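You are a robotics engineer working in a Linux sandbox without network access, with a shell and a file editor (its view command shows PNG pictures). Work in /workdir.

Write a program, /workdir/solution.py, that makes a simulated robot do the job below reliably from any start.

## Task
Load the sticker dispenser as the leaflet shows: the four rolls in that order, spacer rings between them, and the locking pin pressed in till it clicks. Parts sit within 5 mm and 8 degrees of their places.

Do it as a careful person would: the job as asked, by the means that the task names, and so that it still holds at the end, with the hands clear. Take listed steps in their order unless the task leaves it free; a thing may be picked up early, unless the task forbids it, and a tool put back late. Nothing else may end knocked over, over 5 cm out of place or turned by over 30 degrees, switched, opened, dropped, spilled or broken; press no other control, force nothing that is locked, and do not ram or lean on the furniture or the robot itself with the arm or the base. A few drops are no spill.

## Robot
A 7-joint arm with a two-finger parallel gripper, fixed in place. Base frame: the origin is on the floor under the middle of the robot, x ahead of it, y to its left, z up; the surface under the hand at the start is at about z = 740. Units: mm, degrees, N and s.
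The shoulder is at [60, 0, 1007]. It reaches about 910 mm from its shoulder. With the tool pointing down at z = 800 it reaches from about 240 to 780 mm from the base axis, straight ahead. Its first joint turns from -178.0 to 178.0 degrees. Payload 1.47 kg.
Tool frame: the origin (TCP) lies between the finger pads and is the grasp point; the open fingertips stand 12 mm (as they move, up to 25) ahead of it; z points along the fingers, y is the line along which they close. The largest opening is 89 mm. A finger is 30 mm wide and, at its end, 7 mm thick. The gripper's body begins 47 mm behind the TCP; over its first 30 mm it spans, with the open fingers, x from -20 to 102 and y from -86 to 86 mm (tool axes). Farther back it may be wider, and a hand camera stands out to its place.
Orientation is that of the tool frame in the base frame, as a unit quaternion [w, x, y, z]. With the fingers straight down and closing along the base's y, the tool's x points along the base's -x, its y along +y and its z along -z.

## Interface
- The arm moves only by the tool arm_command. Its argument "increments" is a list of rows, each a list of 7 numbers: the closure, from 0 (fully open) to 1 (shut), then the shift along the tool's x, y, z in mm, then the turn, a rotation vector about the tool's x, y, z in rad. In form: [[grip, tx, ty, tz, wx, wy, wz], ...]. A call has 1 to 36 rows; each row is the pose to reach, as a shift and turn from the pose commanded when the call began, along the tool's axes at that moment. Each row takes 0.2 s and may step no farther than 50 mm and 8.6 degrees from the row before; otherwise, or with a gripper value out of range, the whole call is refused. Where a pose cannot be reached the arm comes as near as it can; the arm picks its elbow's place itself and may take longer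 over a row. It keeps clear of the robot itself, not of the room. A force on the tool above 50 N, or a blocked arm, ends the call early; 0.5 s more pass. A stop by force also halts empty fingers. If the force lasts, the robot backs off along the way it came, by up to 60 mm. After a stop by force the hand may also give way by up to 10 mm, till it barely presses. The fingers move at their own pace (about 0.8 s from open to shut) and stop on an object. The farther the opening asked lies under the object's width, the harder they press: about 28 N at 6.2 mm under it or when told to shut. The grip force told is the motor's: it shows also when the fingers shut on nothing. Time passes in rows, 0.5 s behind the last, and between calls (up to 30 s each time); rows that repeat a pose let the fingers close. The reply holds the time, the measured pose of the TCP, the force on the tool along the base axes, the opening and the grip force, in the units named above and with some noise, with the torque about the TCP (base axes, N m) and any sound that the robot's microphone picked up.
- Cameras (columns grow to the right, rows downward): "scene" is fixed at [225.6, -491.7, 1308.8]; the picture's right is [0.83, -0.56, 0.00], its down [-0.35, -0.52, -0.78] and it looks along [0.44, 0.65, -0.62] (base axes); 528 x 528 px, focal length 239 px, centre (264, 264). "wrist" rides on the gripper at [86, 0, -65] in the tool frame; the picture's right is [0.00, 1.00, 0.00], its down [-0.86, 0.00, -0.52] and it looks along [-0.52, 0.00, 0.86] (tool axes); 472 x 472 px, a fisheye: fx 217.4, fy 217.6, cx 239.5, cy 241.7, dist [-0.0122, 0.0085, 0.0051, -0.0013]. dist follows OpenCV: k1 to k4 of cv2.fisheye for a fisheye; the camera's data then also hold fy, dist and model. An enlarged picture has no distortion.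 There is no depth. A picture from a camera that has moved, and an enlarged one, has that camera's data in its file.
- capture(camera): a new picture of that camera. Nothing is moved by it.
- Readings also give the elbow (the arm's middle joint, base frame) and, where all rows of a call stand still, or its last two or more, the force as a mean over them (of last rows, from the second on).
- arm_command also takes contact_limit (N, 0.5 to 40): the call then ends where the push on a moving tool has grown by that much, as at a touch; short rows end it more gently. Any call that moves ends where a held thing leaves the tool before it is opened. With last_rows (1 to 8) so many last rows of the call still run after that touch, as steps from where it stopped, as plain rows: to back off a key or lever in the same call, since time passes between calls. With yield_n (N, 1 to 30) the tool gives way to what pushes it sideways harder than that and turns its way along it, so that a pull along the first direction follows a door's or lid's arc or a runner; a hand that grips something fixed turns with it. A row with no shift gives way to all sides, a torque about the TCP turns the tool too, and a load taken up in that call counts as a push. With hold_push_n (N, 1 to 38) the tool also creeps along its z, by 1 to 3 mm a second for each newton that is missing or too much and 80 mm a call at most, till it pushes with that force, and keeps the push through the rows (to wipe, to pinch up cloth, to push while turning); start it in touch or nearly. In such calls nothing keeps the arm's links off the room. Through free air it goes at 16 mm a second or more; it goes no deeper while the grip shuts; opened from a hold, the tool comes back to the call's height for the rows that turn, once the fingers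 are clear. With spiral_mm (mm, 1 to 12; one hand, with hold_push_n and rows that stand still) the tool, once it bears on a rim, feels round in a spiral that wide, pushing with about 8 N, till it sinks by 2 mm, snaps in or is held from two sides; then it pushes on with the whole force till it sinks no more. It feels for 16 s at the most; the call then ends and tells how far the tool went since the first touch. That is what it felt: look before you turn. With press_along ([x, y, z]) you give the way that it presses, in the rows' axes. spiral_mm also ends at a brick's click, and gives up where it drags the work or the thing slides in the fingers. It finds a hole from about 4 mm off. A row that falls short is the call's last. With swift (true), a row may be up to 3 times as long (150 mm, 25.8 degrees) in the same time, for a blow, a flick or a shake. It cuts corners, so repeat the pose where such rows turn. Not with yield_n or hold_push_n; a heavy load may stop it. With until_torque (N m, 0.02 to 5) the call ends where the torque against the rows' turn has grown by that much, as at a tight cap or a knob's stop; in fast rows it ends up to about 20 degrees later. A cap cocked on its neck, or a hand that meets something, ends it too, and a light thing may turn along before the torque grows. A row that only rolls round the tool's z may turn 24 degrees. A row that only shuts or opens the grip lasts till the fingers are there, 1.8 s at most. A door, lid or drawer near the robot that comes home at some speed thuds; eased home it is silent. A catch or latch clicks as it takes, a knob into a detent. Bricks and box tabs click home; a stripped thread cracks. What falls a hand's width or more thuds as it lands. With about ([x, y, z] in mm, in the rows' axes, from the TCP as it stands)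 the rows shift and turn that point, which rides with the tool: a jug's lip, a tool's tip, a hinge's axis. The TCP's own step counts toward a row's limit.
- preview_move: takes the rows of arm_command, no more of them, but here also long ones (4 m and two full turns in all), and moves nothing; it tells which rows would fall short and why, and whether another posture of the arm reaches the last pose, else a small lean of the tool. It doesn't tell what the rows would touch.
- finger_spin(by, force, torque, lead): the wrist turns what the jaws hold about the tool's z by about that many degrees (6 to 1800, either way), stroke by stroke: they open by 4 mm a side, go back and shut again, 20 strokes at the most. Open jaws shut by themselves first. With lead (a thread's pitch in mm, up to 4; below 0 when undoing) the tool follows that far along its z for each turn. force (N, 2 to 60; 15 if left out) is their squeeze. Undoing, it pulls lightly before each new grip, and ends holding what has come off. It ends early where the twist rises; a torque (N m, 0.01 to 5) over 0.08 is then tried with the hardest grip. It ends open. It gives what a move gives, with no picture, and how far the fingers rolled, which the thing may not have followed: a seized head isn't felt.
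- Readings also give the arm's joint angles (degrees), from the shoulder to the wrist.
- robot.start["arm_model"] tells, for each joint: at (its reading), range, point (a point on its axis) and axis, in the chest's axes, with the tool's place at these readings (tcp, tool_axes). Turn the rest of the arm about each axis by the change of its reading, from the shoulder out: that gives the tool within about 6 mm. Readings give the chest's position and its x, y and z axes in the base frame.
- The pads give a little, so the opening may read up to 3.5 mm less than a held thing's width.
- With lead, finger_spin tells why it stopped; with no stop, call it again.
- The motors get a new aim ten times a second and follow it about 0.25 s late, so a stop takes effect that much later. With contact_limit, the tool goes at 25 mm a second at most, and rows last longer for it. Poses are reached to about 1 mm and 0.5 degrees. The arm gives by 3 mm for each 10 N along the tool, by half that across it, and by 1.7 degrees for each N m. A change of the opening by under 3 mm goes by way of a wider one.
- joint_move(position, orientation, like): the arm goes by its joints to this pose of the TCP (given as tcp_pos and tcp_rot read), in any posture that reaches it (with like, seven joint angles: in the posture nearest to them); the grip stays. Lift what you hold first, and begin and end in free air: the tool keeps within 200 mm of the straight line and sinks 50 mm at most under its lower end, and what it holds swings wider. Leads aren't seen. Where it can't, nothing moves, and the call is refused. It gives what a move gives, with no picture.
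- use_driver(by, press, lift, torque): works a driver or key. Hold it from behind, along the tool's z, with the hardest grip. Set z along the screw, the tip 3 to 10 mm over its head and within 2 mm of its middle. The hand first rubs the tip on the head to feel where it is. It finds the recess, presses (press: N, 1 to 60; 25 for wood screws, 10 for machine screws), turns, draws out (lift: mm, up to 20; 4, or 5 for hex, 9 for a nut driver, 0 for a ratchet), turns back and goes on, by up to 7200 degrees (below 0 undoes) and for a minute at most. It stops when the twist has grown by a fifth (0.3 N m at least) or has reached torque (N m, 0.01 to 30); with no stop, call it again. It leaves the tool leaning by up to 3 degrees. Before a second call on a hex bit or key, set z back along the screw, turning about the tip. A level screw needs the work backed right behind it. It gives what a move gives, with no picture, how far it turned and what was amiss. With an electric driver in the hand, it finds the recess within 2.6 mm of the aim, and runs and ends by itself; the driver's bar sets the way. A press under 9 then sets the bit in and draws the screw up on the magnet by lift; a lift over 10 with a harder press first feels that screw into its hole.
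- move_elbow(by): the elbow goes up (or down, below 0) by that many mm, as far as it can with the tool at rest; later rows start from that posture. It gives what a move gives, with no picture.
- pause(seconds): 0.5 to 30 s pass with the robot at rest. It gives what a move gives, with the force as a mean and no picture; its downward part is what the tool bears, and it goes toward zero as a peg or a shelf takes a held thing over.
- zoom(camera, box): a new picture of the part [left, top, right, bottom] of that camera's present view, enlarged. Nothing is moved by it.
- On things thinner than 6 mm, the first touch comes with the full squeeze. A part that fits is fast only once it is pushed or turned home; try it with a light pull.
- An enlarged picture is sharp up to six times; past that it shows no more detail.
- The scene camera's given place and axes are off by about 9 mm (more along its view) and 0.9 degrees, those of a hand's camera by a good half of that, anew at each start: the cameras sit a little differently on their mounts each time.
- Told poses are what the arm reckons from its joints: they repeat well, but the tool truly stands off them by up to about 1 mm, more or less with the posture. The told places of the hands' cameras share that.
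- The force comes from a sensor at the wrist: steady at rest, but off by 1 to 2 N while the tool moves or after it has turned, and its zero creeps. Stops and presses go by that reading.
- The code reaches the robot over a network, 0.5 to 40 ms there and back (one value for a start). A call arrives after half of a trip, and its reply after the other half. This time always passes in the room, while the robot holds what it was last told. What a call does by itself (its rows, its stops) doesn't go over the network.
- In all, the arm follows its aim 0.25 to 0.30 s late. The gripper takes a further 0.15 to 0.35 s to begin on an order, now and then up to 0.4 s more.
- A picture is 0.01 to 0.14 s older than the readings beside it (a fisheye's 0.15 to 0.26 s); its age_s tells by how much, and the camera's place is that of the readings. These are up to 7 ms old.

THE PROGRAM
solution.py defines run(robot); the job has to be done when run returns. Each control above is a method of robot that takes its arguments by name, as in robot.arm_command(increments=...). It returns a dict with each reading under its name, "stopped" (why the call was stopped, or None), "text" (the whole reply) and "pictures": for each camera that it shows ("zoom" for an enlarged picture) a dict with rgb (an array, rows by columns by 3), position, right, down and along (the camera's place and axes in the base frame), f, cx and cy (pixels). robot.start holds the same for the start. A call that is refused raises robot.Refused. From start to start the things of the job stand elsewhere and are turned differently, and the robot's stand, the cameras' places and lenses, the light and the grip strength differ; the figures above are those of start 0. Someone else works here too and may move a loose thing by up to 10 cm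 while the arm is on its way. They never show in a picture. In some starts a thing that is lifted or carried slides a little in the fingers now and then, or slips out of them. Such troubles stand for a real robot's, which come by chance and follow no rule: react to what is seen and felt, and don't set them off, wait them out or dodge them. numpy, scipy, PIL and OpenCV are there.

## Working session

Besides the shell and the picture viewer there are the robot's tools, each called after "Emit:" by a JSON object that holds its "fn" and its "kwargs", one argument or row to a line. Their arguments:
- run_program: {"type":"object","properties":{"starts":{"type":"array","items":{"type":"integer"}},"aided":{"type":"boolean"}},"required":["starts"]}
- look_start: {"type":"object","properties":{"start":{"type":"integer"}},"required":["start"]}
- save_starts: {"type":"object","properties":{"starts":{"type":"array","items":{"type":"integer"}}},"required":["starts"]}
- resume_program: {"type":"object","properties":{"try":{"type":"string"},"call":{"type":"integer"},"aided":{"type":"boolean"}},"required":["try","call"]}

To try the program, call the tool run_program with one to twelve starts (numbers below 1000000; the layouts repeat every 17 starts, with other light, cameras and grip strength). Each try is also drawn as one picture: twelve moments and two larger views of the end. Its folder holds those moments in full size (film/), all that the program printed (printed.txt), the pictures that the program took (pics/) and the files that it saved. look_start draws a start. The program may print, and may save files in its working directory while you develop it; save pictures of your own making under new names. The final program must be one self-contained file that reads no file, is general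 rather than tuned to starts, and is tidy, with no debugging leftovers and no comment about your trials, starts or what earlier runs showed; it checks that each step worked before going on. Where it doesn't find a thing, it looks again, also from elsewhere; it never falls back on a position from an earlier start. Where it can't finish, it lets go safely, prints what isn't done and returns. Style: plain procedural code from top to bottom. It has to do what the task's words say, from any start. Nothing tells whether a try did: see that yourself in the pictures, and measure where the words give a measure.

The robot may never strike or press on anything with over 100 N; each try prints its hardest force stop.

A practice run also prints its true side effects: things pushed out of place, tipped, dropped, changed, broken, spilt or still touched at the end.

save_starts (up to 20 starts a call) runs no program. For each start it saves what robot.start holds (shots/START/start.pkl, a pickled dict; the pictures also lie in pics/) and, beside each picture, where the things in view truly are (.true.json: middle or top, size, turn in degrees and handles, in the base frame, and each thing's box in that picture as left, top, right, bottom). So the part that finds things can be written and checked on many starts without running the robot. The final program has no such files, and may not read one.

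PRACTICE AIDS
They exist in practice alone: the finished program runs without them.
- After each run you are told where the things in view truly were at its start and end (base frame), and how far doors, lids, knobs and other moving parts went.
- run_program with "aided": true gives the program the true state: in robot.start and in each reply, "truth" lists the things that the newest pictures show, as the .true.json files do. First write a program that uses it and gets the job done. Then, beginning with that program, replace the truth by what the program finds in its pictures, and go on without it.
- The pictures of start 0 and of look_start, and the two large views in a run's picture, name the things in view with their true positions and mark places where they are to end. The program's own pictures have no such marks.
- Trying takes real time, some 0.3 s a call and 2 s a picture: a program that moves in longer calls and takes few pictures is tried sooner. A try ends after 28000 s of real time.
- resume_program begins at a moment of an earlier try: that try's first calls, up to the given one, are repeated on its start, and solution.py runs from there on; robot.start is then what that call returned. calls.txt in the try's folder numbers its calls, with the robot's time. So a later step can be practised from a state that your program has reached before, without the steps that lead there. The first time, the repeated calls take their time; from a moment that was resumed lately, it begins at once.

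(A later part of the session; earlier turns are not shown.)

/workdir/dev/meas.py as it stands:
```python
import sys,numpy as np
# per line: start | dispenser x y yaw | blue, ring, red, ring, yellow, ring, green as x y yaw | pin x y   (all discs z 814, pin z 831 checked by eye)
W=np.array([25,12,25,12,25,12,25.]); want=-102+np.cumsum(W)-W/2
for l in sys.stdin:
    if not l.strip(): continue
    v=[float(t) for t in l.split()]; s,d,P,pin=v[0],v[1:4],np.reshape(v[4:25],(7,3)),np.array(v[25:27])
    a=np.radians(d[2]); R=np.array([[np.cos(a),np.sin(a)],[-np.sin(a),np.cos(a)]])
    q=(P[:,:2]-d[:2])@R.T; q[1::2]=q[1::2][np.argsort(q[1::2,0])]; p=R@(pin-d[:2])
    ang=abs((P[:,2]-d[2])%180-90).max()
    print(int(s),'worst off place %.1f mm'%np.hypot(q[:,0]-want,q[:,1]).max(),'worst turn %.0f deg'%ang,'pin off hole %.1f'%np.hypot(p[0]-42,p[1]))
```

Emit:
{"fn": "run_program", "kwargs": {
  "starts": [192,193,194,195,196,197,198,199,200,201,202,203]
}}

```text
start 192: the program ran to its end; ended at 565 s after 289 calls; force stops 0; side effects: none; picture: runs/042_start192/film.png
truly, at the start (base frame, mm): sticker dispenser middle [632.0, -341.0, 794.0], turned -140.0 degrees; blue sticker roll middle [337.0, -567.0, 775.0], turned 154.0 degrees; spacer ring middle [693.0, -102.0, 777.0], turned -46.0 degrees; red sticker roll middle [389.0, -459.0, 775.0], turned 154.0 degrees; spacer ring middle [654.0, -140.0, 777.0], turned -46.0 degrees; yellow sticker roll middle [311.0, -621.0, 775.0], turned 154.0 degrees; spacer ring middle [615.0, -179.0, 777.0], turned -46.0 degrees; green sticker roll middle [363.0, -513.0, 775.0], turned 154.0 degrees; locking pin middle [286.0, -673.0, 782.0], turned -116.0 degrees; spacer cradle middle [654.0, -140.0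, 747.0], turned -136.0 degrees
truly, at the end (base frame, mm): sticker dispenser middle [632.0, -341.0, 794.0], turned -140.0 degrees; blue sticker roll middle [700.0, -283.0, 814.0], turned 130.0 degrees; spacer ring middle [629.0, -343.0, 814.0], turned -50.0 degrees; red sticker roll middle [672.0, -307.0, 814.0], turned 130.0 degrees; spacer ring middle [658.0, -319.0, 814.0], turned 130.0 degrees; yellow sticker roll middle [643.0, -331.0, 814.0], turned -50.0 degrees; spacer ring middle [686.0, -295.0, 814.0], turned 130.0 degrees; green sticker roll middle [615.0, -355.0, 814.0], turned -50.0 degrees; locking pin middle [600.0, -368.0, 831.0], turned -165.0 degrees; leaflet middle [749.0, -587.0, 873.0], turned -133.0 degrees; spacer cradle middle [654.0, -140.0, 747.0], turned -136.0 degrees; roll cradle middle [341.0, -558.0, 759.0], turned -116.0 degrees
Done: blue, ring 1, red, ring 2, yellow, ring 3, green and the pin are in place.

start 193: the program ran to its end; ended at 552 s after 275 calls; force stops 0; side effects: none; picture: runs/042_start193/film.png
truly, at the start (base frame, mm): sticker dispenser middle [629.0, -216.0, 794.0], turned -151.0 degrees; blue sticker roll middle [391.0, -490.0, 775.0], turned 156.0 degrees; spacer ring middle [784.0, 68.0, 777.0], turned -40.0 degrees; red sticker roll middle [440.0, -380.0, 775.0], turned 156.0 degrees; spacer ring middle [748.0, 25.0, 777.0], turned -40.0 degrees; yellow sticker roll middle [367.0, -545.0, 775.0], turned 156.0 degrees; spacer ring middle [713.0, -17.0, 777.0], turned -40.0 degrees; green sticker roll middle [416.0, -435.0, 775.0], turned 156.0 degrees; locking pin middle [344.0, -597.0, 782.0], turned -114.0 degrees
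truly, at the end (base frame, mm): sticker dispenser middle [629.0, -216.0, 794.0], turned -151.0 degrees; blue sticker roll middle [708.0, -173.0, 814.0], turned 119.0 degrees; spacer ring middle [627.0, -217.0, 814.0], turned 119.0 degrees; red sticker roll middle [675.0, -191.0, 814.0], turned 119.0 degrees; spacer ring middle [659.0, -200.0, 814.0], turned 119.0 degrees; yellow sticker roll middle [643.0, -208.0, 814.0], turned -61.0 degrees; spacer ring middle [692.0, -182.0, 814.0], turned 119.0 degrees; green sticker roll middle [610.0, -226.0, 814.0], turned -61.0 degrees; locking pin middle [592.0, -236.0, 831.0], turned 161.0 degrees; leaflet middle [826.0, -445.0, 873.0], turned -145.0 degrees; spacer cradle middle [747.0, 26.0, 747.0], turned -130.0 degrees; roll cradle middle [395.0, -481.0, 759.0], turned -114.0 degrees
Done: blue, ring 1, red, ring 2, yellow, ring 3, green and the pin are in place.

start 194: the program ran to its end; ended at 577 s after 289 calls; force stops 0; side effects: none; picture: runs/042_start194/film.png
truly, at the start (base frame, mm): sticker dispenser middle [647.0, 129.0, 794.0], turned -111.0 degrees; blue sticker roll middle [538.0, -185.0, 775.0], turned -162.0 degrees; spacer ring middle [631.0, 455.0, 777.0], turned -28.0 degrees; red sticker roll middle [500.0, -71.0, 775.0], turned -162.0 degrees; spacer ring middle [605.0, 407.0, 777.0], turned -28.0 degrees; yellow sticker roll middle [557.0, -242.0, 775.0], turned -162.0 degrees; spacer ring middle [579.0, 358.0, 777.0], turned -28.0 degrees; green sticker roll middle [519.0, -128.0, 775.0], turned -162.0 degrees; locking pin middle [599.0, -282.0, 760.0], turned -133.0 degrees; spacer cradle middle [605.0, 407.0, 747.0], turned -118.0 degrees
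truly, at the end (base frame, mm): sticker dispenser middle [647.0, 129.0, 794.0], turned -111.0 degrees; blue sticker roll middle [679.0, 213.0, 814.0], turned 159.0 degrees; spacer ring middle [646.0, 127.0, 814.0], turned 159.0 degrees; red sticker roll middle [666.0, 179.0, 814.0], turned 159.0 degrees; spacer ring middle [659.0, 161.0, 814.0], turned -21.0 degrees; yellow sticker roll middle [653.0, 144.0, 814.0], turned 159.0 degrees; spacer ring middle [672.0, 196.0, 814.0], turned 159.0 degrees; green sticker roll middle [639.0, 109.0, 814.0], turned -21.0 degrees; locking pin middle [632.0, 90.0, 831.0], turned 163.0 degrees; leaflet middle [921.0, 208.0, 873.0], turned -97.0 degrees; roll cradle middle [535.0, -176.0, 759.0], turned -72.0 degrees; spacer cradle middle [605.0, 407.0, 747.0], turned -118.0 degrees
Done: blue, ring 1, red, ring 2, yellow, ring 3, green and the pin are in place.

start 195: the program ran to its end; ended at 727 s after 366 calls; force stops 0; side effects: none; picture: runs/042_start195/film.png
truly, at the start (base frame, mm): sticker dispenser middle [678.0, 203.0, 794.0], turned 27.0 degrees; blue sticker roll middle [747.0, -103.0, 775.0], turned 169.0 degrees; spacer ring middle [624.0, 480.0, 777.0], turned -26.0 degrees; red sticker roll middle [770.0, 14.0, 775.0], turned 169.0 degrees; spacer ring middle [600.0, 430.0, 777.0], turned -26.0 degrees; yellow sticker roll middle [736.0, -162.0, 775.0], turned 169.0 degrees; spacer ring middle [576.0, 381.0, 777.0], turned -26.0 degrees; green sticker roll middle [759.0, -44.0, 775.0], turned 169.0 degrees; locking pin middle [724.0, -218.0, 782.0], turned -101.0 degrees; roll cradle middle [749.0, -93.0, 759.0], turned -101.0 degrees
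truly, at the end (base frame, mm): sticker dispenser middle [678.0, 203.0, 794.0], turned 27.0 degrees; blue sticker roll middle [598.0, 163.0, 814.0], turned 117.0 degrees; spacer ring middle [681.0, 205.0, 814.0], turned -63.0 degrees; red sticker roll middle [631.0, 180.0, 814.0], turned 117.0 degrees; spacer ring middle [648.0, 188.0, 814.0], turned -63.0 degrees; yellow sticker roll middle [664.0, 196.0, 814.0], turned 117.0 degrees; spacer ring middle [615.0, 171.0, 814.0], turned -63.0 degrees; green sticker roll middle [699.0, 214.0, 814.0], turned 117.0 degrees; locking pin middle [715.0, 222.0, 831.0], turned -74.0 degrees; leaflet middle [970.0, 125.0, 873.0], turned -101.0 degrees; spacer cradle middle [602.0, 429.0, 747.0], turned -116.0 degrees; roll cradle middle [750.0, -94.0, 759.0], turned -101.0 degrees
Trying again: the part 'blue' has slipped out of the fingers
Done: blue, ring 1, red, ring 2, yellow, ring 3, green and the pin are in place.

start 196: the program ran to its end; ended at 590 s after 287 calls; force stops 0; side effects: none; picture: runs/042_start196/film.png
truly, at the start (base frame, mm): sticker dispenser middle [464.0, -415.0, 794.0], turned -20.0 degrees; blue sticker roll middle [174.0, -681.0, 775.0], turned 128.0 degrees; spacer ring middle [680.0, -266.0, 777.0], turned -46.0 degrees; red sticker roll middle [268.0, -607.0, 775.0], turned 128.0 degrees; spacer ring middle [640.0, -304.0, 777.0], turned -46.0 degrees; yellow sticker roll middle [127.0, -719.0, 775.0], turned 128.0 degrees; spacer ring middle [600.0, -342.0, 777.0], turned -46.0 degrees; green sticker roll middle [221.0, -644.0, 775.0], turned 128.0 degrees; locking pin middle [71.0, -778.0, 771.0], turned -109.0 degrees; spacer cradle middle [640.0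, -304.0, 747.0], turned -136.0 degrees
truly, at the end (base frame, mm): sticker dispenser middle [463.0, -414.0, 794.0], turned -21.0 degrees; blue sticker roll middle [379.0, -383.0, 814.0], turned 69.0 degrees; spacer ring middle [466.0, -415.0, 814.0], turned -111.0 degrees; red sticker roll middle [414.0, -396.0, 814.0], turned -111.0 degrees; spacer ring middle [431.0, -402.0, 814.0], turned -111.0 degrees; yellow sticker roll middle [449.0, -409.0, 814.0], turned 69.0 degrees; spacer ring middle [397.0, -389.0, 814.0], turned -111.0 degrees; green sticker roll middle [483.0, -422.0, 814.0], turned -111.0 degrees; locking pin middle [502.0, -429.0, 831.0], turned -15.0 degrees; spacer cradle middle [639.0, -303.0, 747.0], turned -136.0 degrees; leaflet middle [650.0, -654.0, 873.0], turned -122.0 degrees
Done: blue, ring 1, red, ring 2, yellow, ring 3, green and the pin are in place.

start 197: the program ran to its end; ended at 638 s after 297 calls; force stops 0; side effects: none; picture: runs/042_start197/film.png
truly, at the start (base frame, mm): sticker dispenser middle [407.0, -355.0, 794.0], turned -108.0 degrees; blue sticker roll middle [219.0, -606.0, 775.0], turned 123.0 degrees; spacer ring middle [682.0, -218.0, 777.0], turned -13.0 degrees; red sticker roll middle [319.0, -540.0, 775.0], turned 123.0 degrees; spacer ring middle [670.0, -271.0, 777.0], turned -13.0 degrees; yellow sticker roll middle [168.0, -639.0, 775.0], turned 123.0 degrees; spacer ring middle [657.0, -325.0, 777.0], turned -13.0 degrees; green sticker roll middle [269.0, -573.0, 775.0], turned 123.0 degrees; locking pin middle [149.0, -672.0, 758.0], turned -167.0 degrees; roll cradle middle [227.0, -600.0, 759.0], turned -147.0 degrees
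truly, at the end (base frame, mm): sticker dispenser middle [407.0, -355.0, 794.0], turned -108.0 degrees; blue sticker roll middle [434.0, -270.0, 814.0], turned 162.0 degrees; spacer ring middle [406.0, -358.0, 814.0], turned -18.0 degrees; red sticker roll middle [423.0, -305.0, 814.0], turned -18.0 degrees; spacer ring middle [417.0, -323.0, 814.0], turned -18.0 degrees; yellow sticker roll middle [411.0, -340.0, 814.0], turned -18.0 degrees; spacer ring middle [429.0, -287.0, 814.0], turned -18.0 degrees; green sticker roll middle [400.0, -376.0, 814.0], turned 164.0 degrees; locking pin middle [394.0, -395.0, 831.0], turned 170.0 degrees; leaflet middle [529.0, -666.0, 873.0], turned -142.0 degrees; roll cradle middle [227.0, -601.0, 759.0], turned -147.0 degrees; spacer cradle middle [669.0, -271.0, 747.0], turned -102.0 degrees
Done: blue, ring 1, red, ring 2, yellow, ring 3, green and the pin are in place.

start 198: the program ran to its end; ended at 609 s after 317 calls; force stops 0; side effects: none; picture: runs/042_start198/film.png
truly, at the start (base frame, mm): sticker dispenser middle [532.0, 10.0, 794.0], turned 34.0 degrees; blue sticker roll middle [510.0, -318.0, 775.0], turned -159.0 degrees; spacer ring middle [409.0, 284.0, 777.0], turned 36.0 degrees; red sticker roll middle [466.0, -206.0, 775.0], turned -159.0 degrees; spacer ring middle [442.0, 239.0, 777.0], turned 36.0 degrees; yellow sticker roll middle [532.0, -374.0, 775.0], turned -159.0 degrees; spacer ring middle [474.0, 195.0, 777.0], turned 36.0 degrees; green sticker roll middle [488.0, -262.0, 775.0], turned -159.0 degrees; locking pin middle [579.0, -428.0, 754.0], turned 35.0 degrees; spacer cradle middle [442.0, 239.0, 747.0], turned -54.0 degrees
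truly, at the end (base frame, mm): sticker dispenser middle [532.0, 10.0, 794.0], turned 34.0 degrees; blue sticker roll middle [458.0, -41.0, 814.0], turned -56.0 degrees; spacer ring middle [535.0, 11.0, 814.0], turned -56.0 degrees; red sticker roll middle [489.0, -20.0, 814.0], turned -56.0 degrees; spacer ring middle [504.0, -9.0, 814.0], turned -56.0 degrees; yellow sticker roll middle [520.0, 1.0, 814.0], turned 123.0 degrees; spacer ring middle [474.0, -30.0, 814.0], turned -56.0 degrees; green sticker roll middle [551.0, 22.0, 814.0], turned 124.0 degrees; locking pin middle [567.0, 33.0, 831.0], turned -60.0 degrees; leaflet middle [829.0, -73.0, 873.0], turned -83.0 degrees; spacer cradle middle [441.0, 239.0, 747.0], turned -54.0 degrees; roll cradle middle [506.0, -309.0, 759.0], turned -69.0 degrees
Done: blue, ring 1, red, ring 2, yellow, ring 3, green and the pin are in place.

start 199: the program ran to its end; ended at 540 s after 282 calls; force stops 0; side effects: none; picture: runs/042_start199/film.png
truly, at the start (base frame, mm): sticker dispenser middle [580.0, -381.0, 794.0], turned -8.0 degrees; blue sticker roll middle [340.0, -625.0, 775.0], turned 116.0 degrees; spacer ring middle [705.0, -71.0, 777.0], turned -9.0 degrees; red sticker roll middle [448.0, -573.0, 775.0], turned 116.0 degrees; spacer ring middle [697.0, -126.0, 777.0], turned -9.0 degrees; yellow sticker roll middle [286.0, -651.0, 775.0], turned 116.0 degrees; spacer ring middle [688.0, -180.0, 777.0], turned -9.0 degrees; green sticker roll middle [394.0, -599.0, 775.0], turned 116.0 degrees; locking pin middle [224.0, -705.0, 771.0], turned 14.0 degrees; roll cradle middle [349.0, -620.0, 759.0], turned -154.0 degrees
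truly, at the end (base frame, mm): sticker dispenser middle [580.0, -381.0, 794.0], turned -8.0 degrees; blue sticker roll middle [492.0, -369.0, 814.0], turned -98.0 degrees; spacer ring middle [583.0, -382.0, 814.0], turned -98.0 degrees; red sticker roll middle [528.0, -374.0, 814.0], turned -98.0 degrees; spacer ring middle [546.0, -376.0, 814.0], turned -98.0 degrees; yellow sticker roll middle [565.0, -379.0, 814.0], turned -98.0 degrees; spacer ring middle [510.0, -371.0, 814.0], turned -98.0 degrees; green sticker roll middle [602.0, -384.0, 814.0], turned 82.0 degrees; locking pin middle [622.0, -387.0, 831.0], turned 107.0 degrees; leaflet middle [727.0, -623.0, 873.0], turned -127.0 degrees; spacer cradle middle [698.0, -126.0, 747.0], turned -99.0 degrees; roll cradle middle [349.0, -621.0, 759.0], turned -154.0 degrees
Done: blue, ring 1, red, ring 2, yellow, ring 3, green and the pin are in place.

start 200: the program ran to its end; ended at 549 s after 284 calls; force stops 0; side effects: none; picture: runs/042_start200/film.png
truly, at the start (base frame, mm): sticker dispenser middle [623.0, 78.0, 794.0], turned -146.0 degrees; blue sticker roll middle [641.0, -231.0, 775.0], turned -164.0 degrees; spacer ring middle [512.0, 409.0, 777.0], turned -15.0 degrees; red sticker roll middle [607.0, -116.0, 775.0], turned -164.0 degrees; spacer ring middle [498.0, 356.0, 777.0], turned -15.0 degrees; yellow sticker roll middle [658.0, -289.0, 775.0], turned -164.0 degrees; spacer ring middle [484.0, 303.0, 777.0], turned -15.0 degrees; green sticker roll middle [624.0, -174.0, 775.0], turned -164.0 degrees; locking pin middle [674.0, -344.0, 782.0], turned -74.0 degrees; roll cradle middle [638.0, -222.0, 759.0], turned -74.0 degrees
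truly, at the end (base frame, mm): sticker dispenser middle [623.0, 78.0, 794.0], turned -146.0 degrees; blue sticker roll middle [697.0, 128.0, 814.0], turned -56.0 degrees; spacer ring middle [620.0, 76.0, 814.0], turned 124.0 degrees; red sticker roll middle [666.0, 107.0, 814.0], turned 124.0 degrees; spacer ring middle [651.0, 96.0, 814.0], turned 124.0 degrees; yellow sticker roll middle [635.0, 86.0, 814.0], turned 124.0 degrees; spacer ring middle [681.0, 117.0, 814.0], turned 124.0 degrees; green sticker roll middle [604.0, 65.0, 814.0], turned 124.0 degrees; locking pin middle [589.0, 54.0, 831.0], turned 147.0 degrees; leaflet middle [901.0, 127.0, 873.0], turned -89.0 degrees; roll cradle middle [639.0, -222.0, 759.0], turned -74.0 degrees; spacer cradle middle [497.0, 356.0, 747.0], turned -105.0 degrees
Done: blue, ring 1, red, ring 2, yellow, ring 3, green and the pin are in place.

start 201: the program ran to its end; ended at 575 s after 295 calls; force stops 0; side effects: none; picture: runs/042_start201/film.png
truly, at the start (base frame, mm): sticker dispenser middle [441.0, -497.0, 794.0], turned -79.0 degrees; blue sticker roll middle [152.0, -672.0, 775.0], turned 144.0 degrees; spacer ring middle [688.0, -321.0, 777.0], turned -62.0 degrees; red sticker roll middle [223.0, -576.0, 775.0], turned 144.0 degrees; spacer ring middle [640.0, -347.0, 777.0], turned -62.0 degrees; yellow sticker roll middle [117.0, -721.0, 775.0], turned 144.0 degrees; spacer ring middle [591.0, -373.0, 777.0], turned -62.0 degrees; green sticker roll middle [188.0, -624.0, 775.0], turned 144.0 degrees; locking pin middle [105.0, -768.0, 782.0], turned -108.0 degrees
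truly, at the end (base frame, mm): sticker dispenser middle [441.0, -497.0, 794.0], turned -79.0 degrees; blue sticker roll middle [424.0, -409.0, 814.0], turned 11.0 degrees; spacer ring middle [441.0, -500.0, 814.0], turned 11.0 degrees; red sticker roll middle [431.0, -446.0, 814.0], turned 11.0 degrees; spacer ring middle [434.0, -464.0, 814.0], turned 11.0 degrees; yellow sticker roll middle [438.0, -482.0, 814.0], turned 11.0 degrees; spacer ring middle [427.0, -427.0, 814.0], turned -169.0 degrees; green sticker roll middle [445.0, -519.0, 814.0], turned 11.0 degrees; locking pin middle [448.0, -538.0, 831.0], turned -116.0 degrees; leaflet middle [600.0, -725.0, 873.0], turned -126.0 degrees; spacer cradle middle [640.0, -348.0, 747.0], turned -152.0 degrees; roll cradle middle [158.0, -664.0, 759.0], turned -127.0 degrees
Done: blue, ring 1, red, ring 2, yellow, ring 3, green and the pin are in place.

start 202: the program ran to its end; ended at 586 s after 301 calls; force stops 0; side effects: none; picture: runs/042_start202/film.png
truly, at the start (base frame, mm): sticker dispenser middle [628.0, 51.0, 794.0], turned 18.0 degrees; blue sticker roll middle [609.0, -220.0, 775.0], turned -174.0 degrees; spacer ring middle [611.0, 414.0, 777.0], turned -34.0 degrees; red sticker roll middle [597.0, -101.0, 775.0], turned -174.0 degrees; spacer ring middle [581.0, 368.0, 777.0], turned -34.0 degrees; yellow sticker roll middle [615.0, -280.0, 775.0], turned -174.0 degrees; spacer ring middle [550.0, 322.0, 777.0], turned -34.0 degrees; green sticker roll middle [603.0, -161.0, 775.0], turned -174.0 degrees; locking pin middle [603.0, -362.0, 752.0], turned -145.0 degrees; roll cradle middle [607.0, -210.0, 759.0], turned -84.0 degrees
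truly, at the end (base frame, mm): sticker dispenser middle [628.0, 51.0, 794.0], turned 18.0 degrees; blue sticker roll middle [543.0, 23.0, 814.0], turned 108.0 degrees; spacer ring middle [631.0, 52.0, 814.0], turned 109.0 degrees; red sticker roll middle [578.0, 34.0, 814.0], turned 108.0 degrees; spacer ring middle [596.0, 40.0, 814.0], turned 108.0 degrees; yellow sticker roll middle [613.0, 46.0, 814.0], turned 108.0 degrees; spacer ring middle [561.0, 29.0, 814.0], turned 108.0 degrees; green sticker roll middle [650.0, 59.0, 814.0], turned -73.0 degrees; locking pin middle [668.0, 64.0, 831.0], turned -10.0 degrees; leaflet middle [930.0, 139.0, 873.0], turned -101.0 degrees; roll cradle middle [609.0, -210.0, 759.0], turned -84.0 degrees; spacer cradle middle [580.0, 368.0, 747.0], turned -124.0 degrees
Done: blue, ring 1, red, ring 2, yellow, ring 3, green and the pin are in place.

start 203: the program ran to its end; ended at 730 s after 364 calls; force stops 0; side effects: none; picture: runs/042_start203/film.png
truly, at the start (base frame, mm): sticker dispenser middle [568.0, -407.0, 794.0], turned -174.0 degrees; blue sticker roll middle [253.0, -546.0, 775.0], turned 146.0 degrees; spacer ring middle [721.0, -134.0, 777.0], turned -62.0 degrees; red sticker roll middle [320.0, -446.0, 775.0], turned 146.0 degrees; spacer ring middle [672.0, -160.0, 777.0], turned -62.0 degrees; yellow sticker roll middle [219.0, -595.0, 775.0], turned 146.0 degrees; spacer ring middle [624.0, -186.0, 777.0], turned -62.0 degrees; green sticker roll middle [286.0, -496.0, 775.0], turned 146.0 degrees; locking pin middle [187.0, -642.0, 782.0], turned -124.0 degrees
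truly, at the end (base frame, mm): sticker dispenser middle [568.0, -407.0, 794.0], turned -174.0 degrees; blue sticker roll middle [657.0, -399.0, 814.0], turned -84.0 degrees; spacer ring middle [564.0, -408.0, 814.0], turned 94.0 degrees; red sticker roll middle [620.0, -402.0, 814.0], turned 96.0 degrees; spacer ring middle [602.0, -404.0, 814.0], turned 95.0 degrees; yellow sticker roll middle [583.0, -406.0, 814.0], turned 101.0 degrees; spacer ring middle [639.0, -401.0, 814.0], turned 96.0 degrees; green sticker roll middle [546.0, -409.0, 814.0], turned 102.0 degrees; locking pin middle [527.0, -411.0, 831.0], turned 157.0 degrees; leaflet middle [801.0, -544.0, 873.0], turned -128.0 degrees; spacer cradle middle [672.0, -160.0, 747.0], turned -152.0 degrees; roll cradle middle [258.0, -537.0, 759.0], turned -124.0 degrees
Trying again: the part 'blue' has slipped out of the fingers
Trying again: the part 'ring 3' has slipped out of the fingers
Done: blue, ring 1, red, ring 2, yellow, ring 3, green and the pin are in place.
```

```bash
cd /workdir && cmp solution.py runs/042_start203/solution.py && echo same && python dev/meas.py <<'E'
192 632 -341 -140 700 -283 130 629 -343 -50 672 -307 130 658 -319 130 643 -331 -50 686 -295 130 615 -355 -50 600 -368
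193 629 -216 -151 708 -173 119 627 -217 119 675 -191 119 659 -200 119 643 -208 -61 692 -182 119 610 -226 -61 592 -236
194 647 129 -111 679 213 159 646 127 159 666 179 159 659 161 -21 653 144 159 672 196 159 639 109 -21 632 90
195 678 203 27 598 163 117 681 205 -63 631 180 117 648 188 -63 664 196 117 615 171 -63 699 214 117 715 222
196 463 -414 -21 379 -383 69 466 -415 -111 414 -396 -111 431 -402 -111 449 -409 69 397 -389 -111 483 -422 -111 502 -429
197 407 -355 -108 434 -270 162 406 -358 -18 423 -305 -18 417 -323 -18 411 -340 -18 429 -287 -18 400 -376 164 394 -395
198 532 10 34 458 -41 -56 535 11 -56 489 -20 -56 504 -9 -56 520 1 123 474 -30 -56 551 22 124 567 33
199 580 -381 -8 492 -369 -98 583 -382 -98 528 -374 -98 546 -376 -98 565 -379 -98 510 -371 -98 602 -384 82 622 -387
200 623 78 -146 697 128 -56 620 76 124 666 107 124 651 96 124 635 86 124 681 117 124 604 65 124 589 54
201 441 -497 -79 424 -409 11 441 -500 11 431 -446 11 434 -464 11 438 -482 11 427 -427 -169 445 -519 11 448 -538
202 628 51 18 543 23 108 631 52 109 578 34 108 596 40 108 613 46 108 561 29 108 650 59 -73 668 64
203 568 -407 -174 657 -399 -84 564 -408 94 620 -402 96 602 -404 95 583 -406 101 639 -401 96 546 -409 102 527 -411
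E
python - <<'E'
import cv2,glob,numpy as np
ims=[]
for d in sorted(glob.glob('/workdir/runs/042_start*')):
    im=cv2.imread(d+'/film.png')[600:1000,740:1180]
    ims.append(cv2.putText(im.copy(),d[-3:],(5,22),0,0.7,(0,255,255),2))
cv2.imwrite('/tmp/m.png',np.vstack([np.hstack(ims[i:i+4]) for i in range(0,12,4)]))
E
```

```text
same
192 worst off place 0.9 mm worst turn 0 deg pin off hole 0.2
193 worst off place 1.0 mm worst turn 0 deg pin off hole 0.4
194 worst off place 1.0 mm worst turn 0 deg pin off hole 0.2
195 worst off place 2.2 mm worst turn 0 deg pin off hole 0.4
196 worst off place 1.2 mm worst turn 0 deg pin off hole 0.2
197 worst off place 0.8 mm worst turn 2 deg pin off hole 0.1
198 worst off place 1.2 mm worst turn 1 deg pin off hole 0.5
199 worst off place 0.8 mm worst turn 0 deg pin off hole 0.4
200 worst off place 1.5 mm worst turn 0 deg pin off hole 1.0
201 worst off place 0.9 mm worst turn 0 deg pin off hole 1.0
202 worst off place 2.1 mm worst turn 1 deg pin off hole 0.1
203 worst off place 1.5 mm worst turn 6 deg pin off hole 0.9
```

View /tmp/m.png

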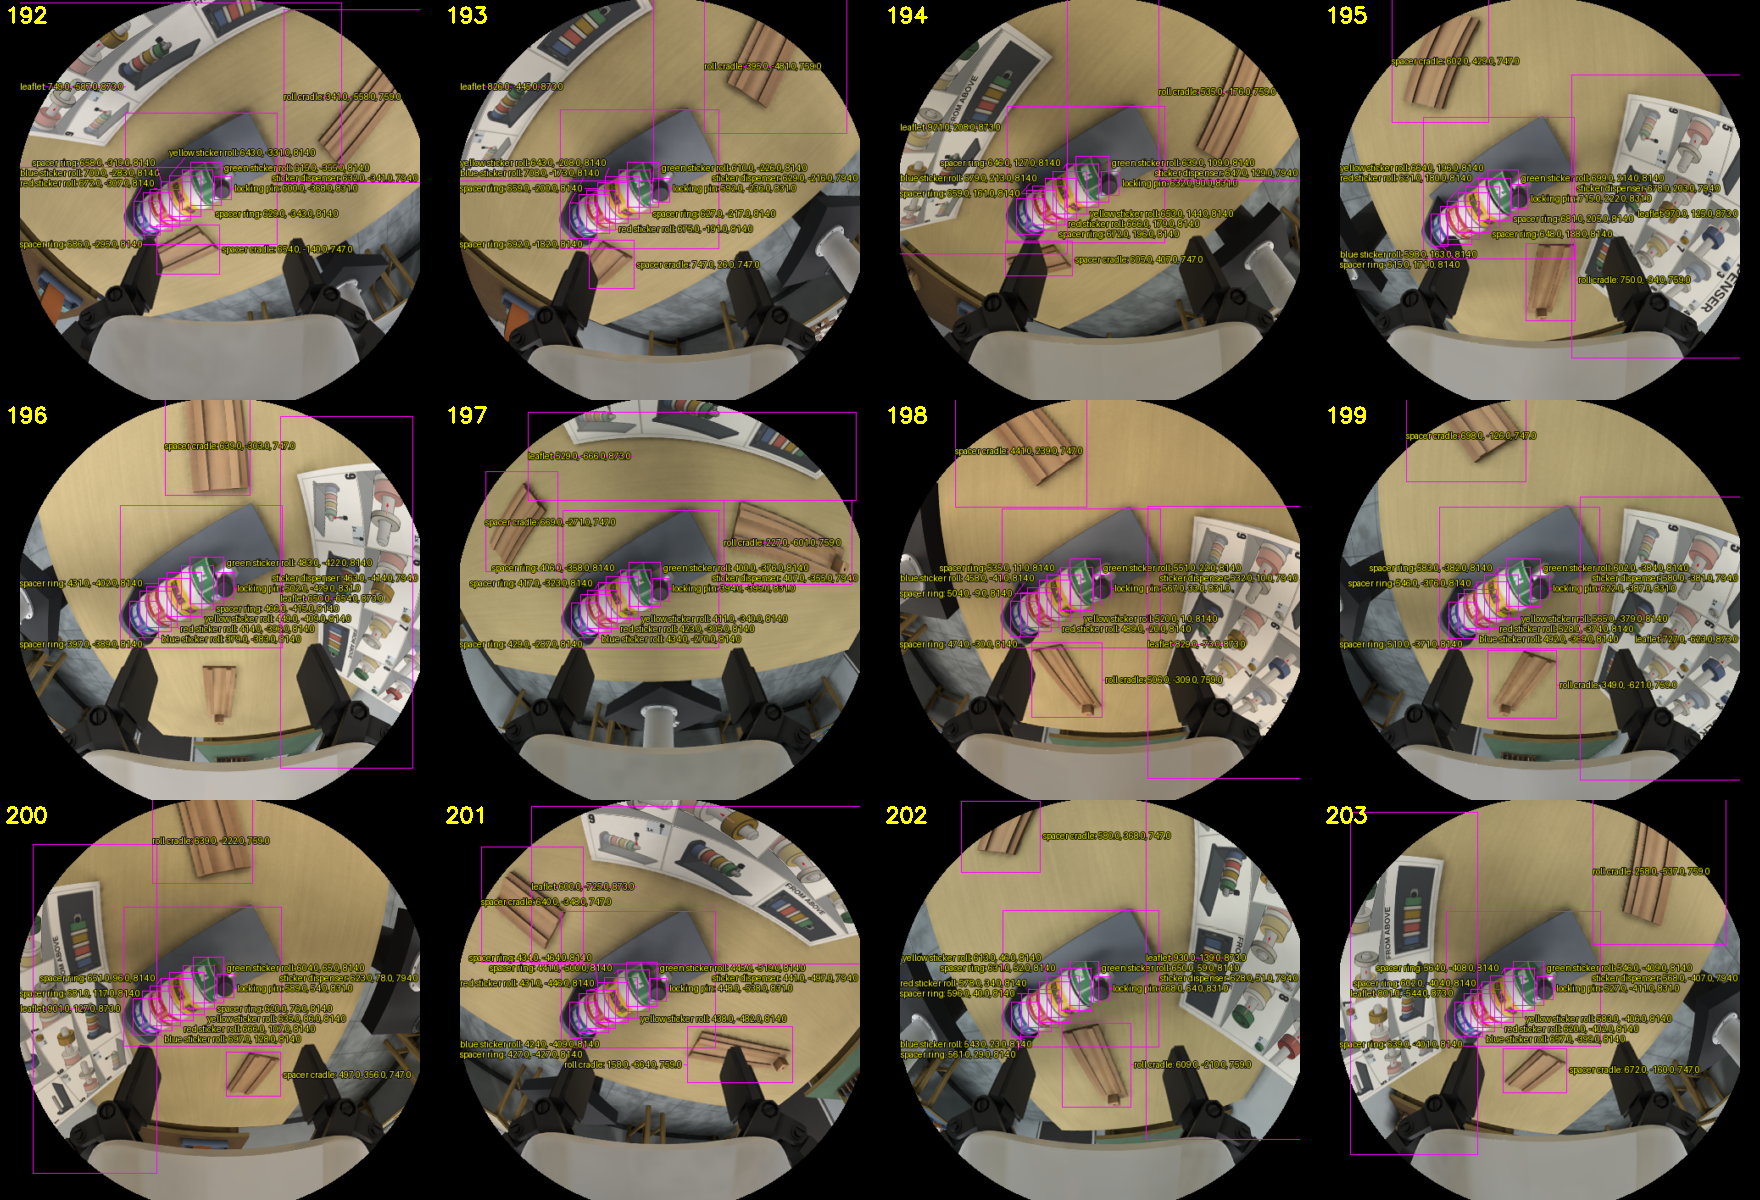

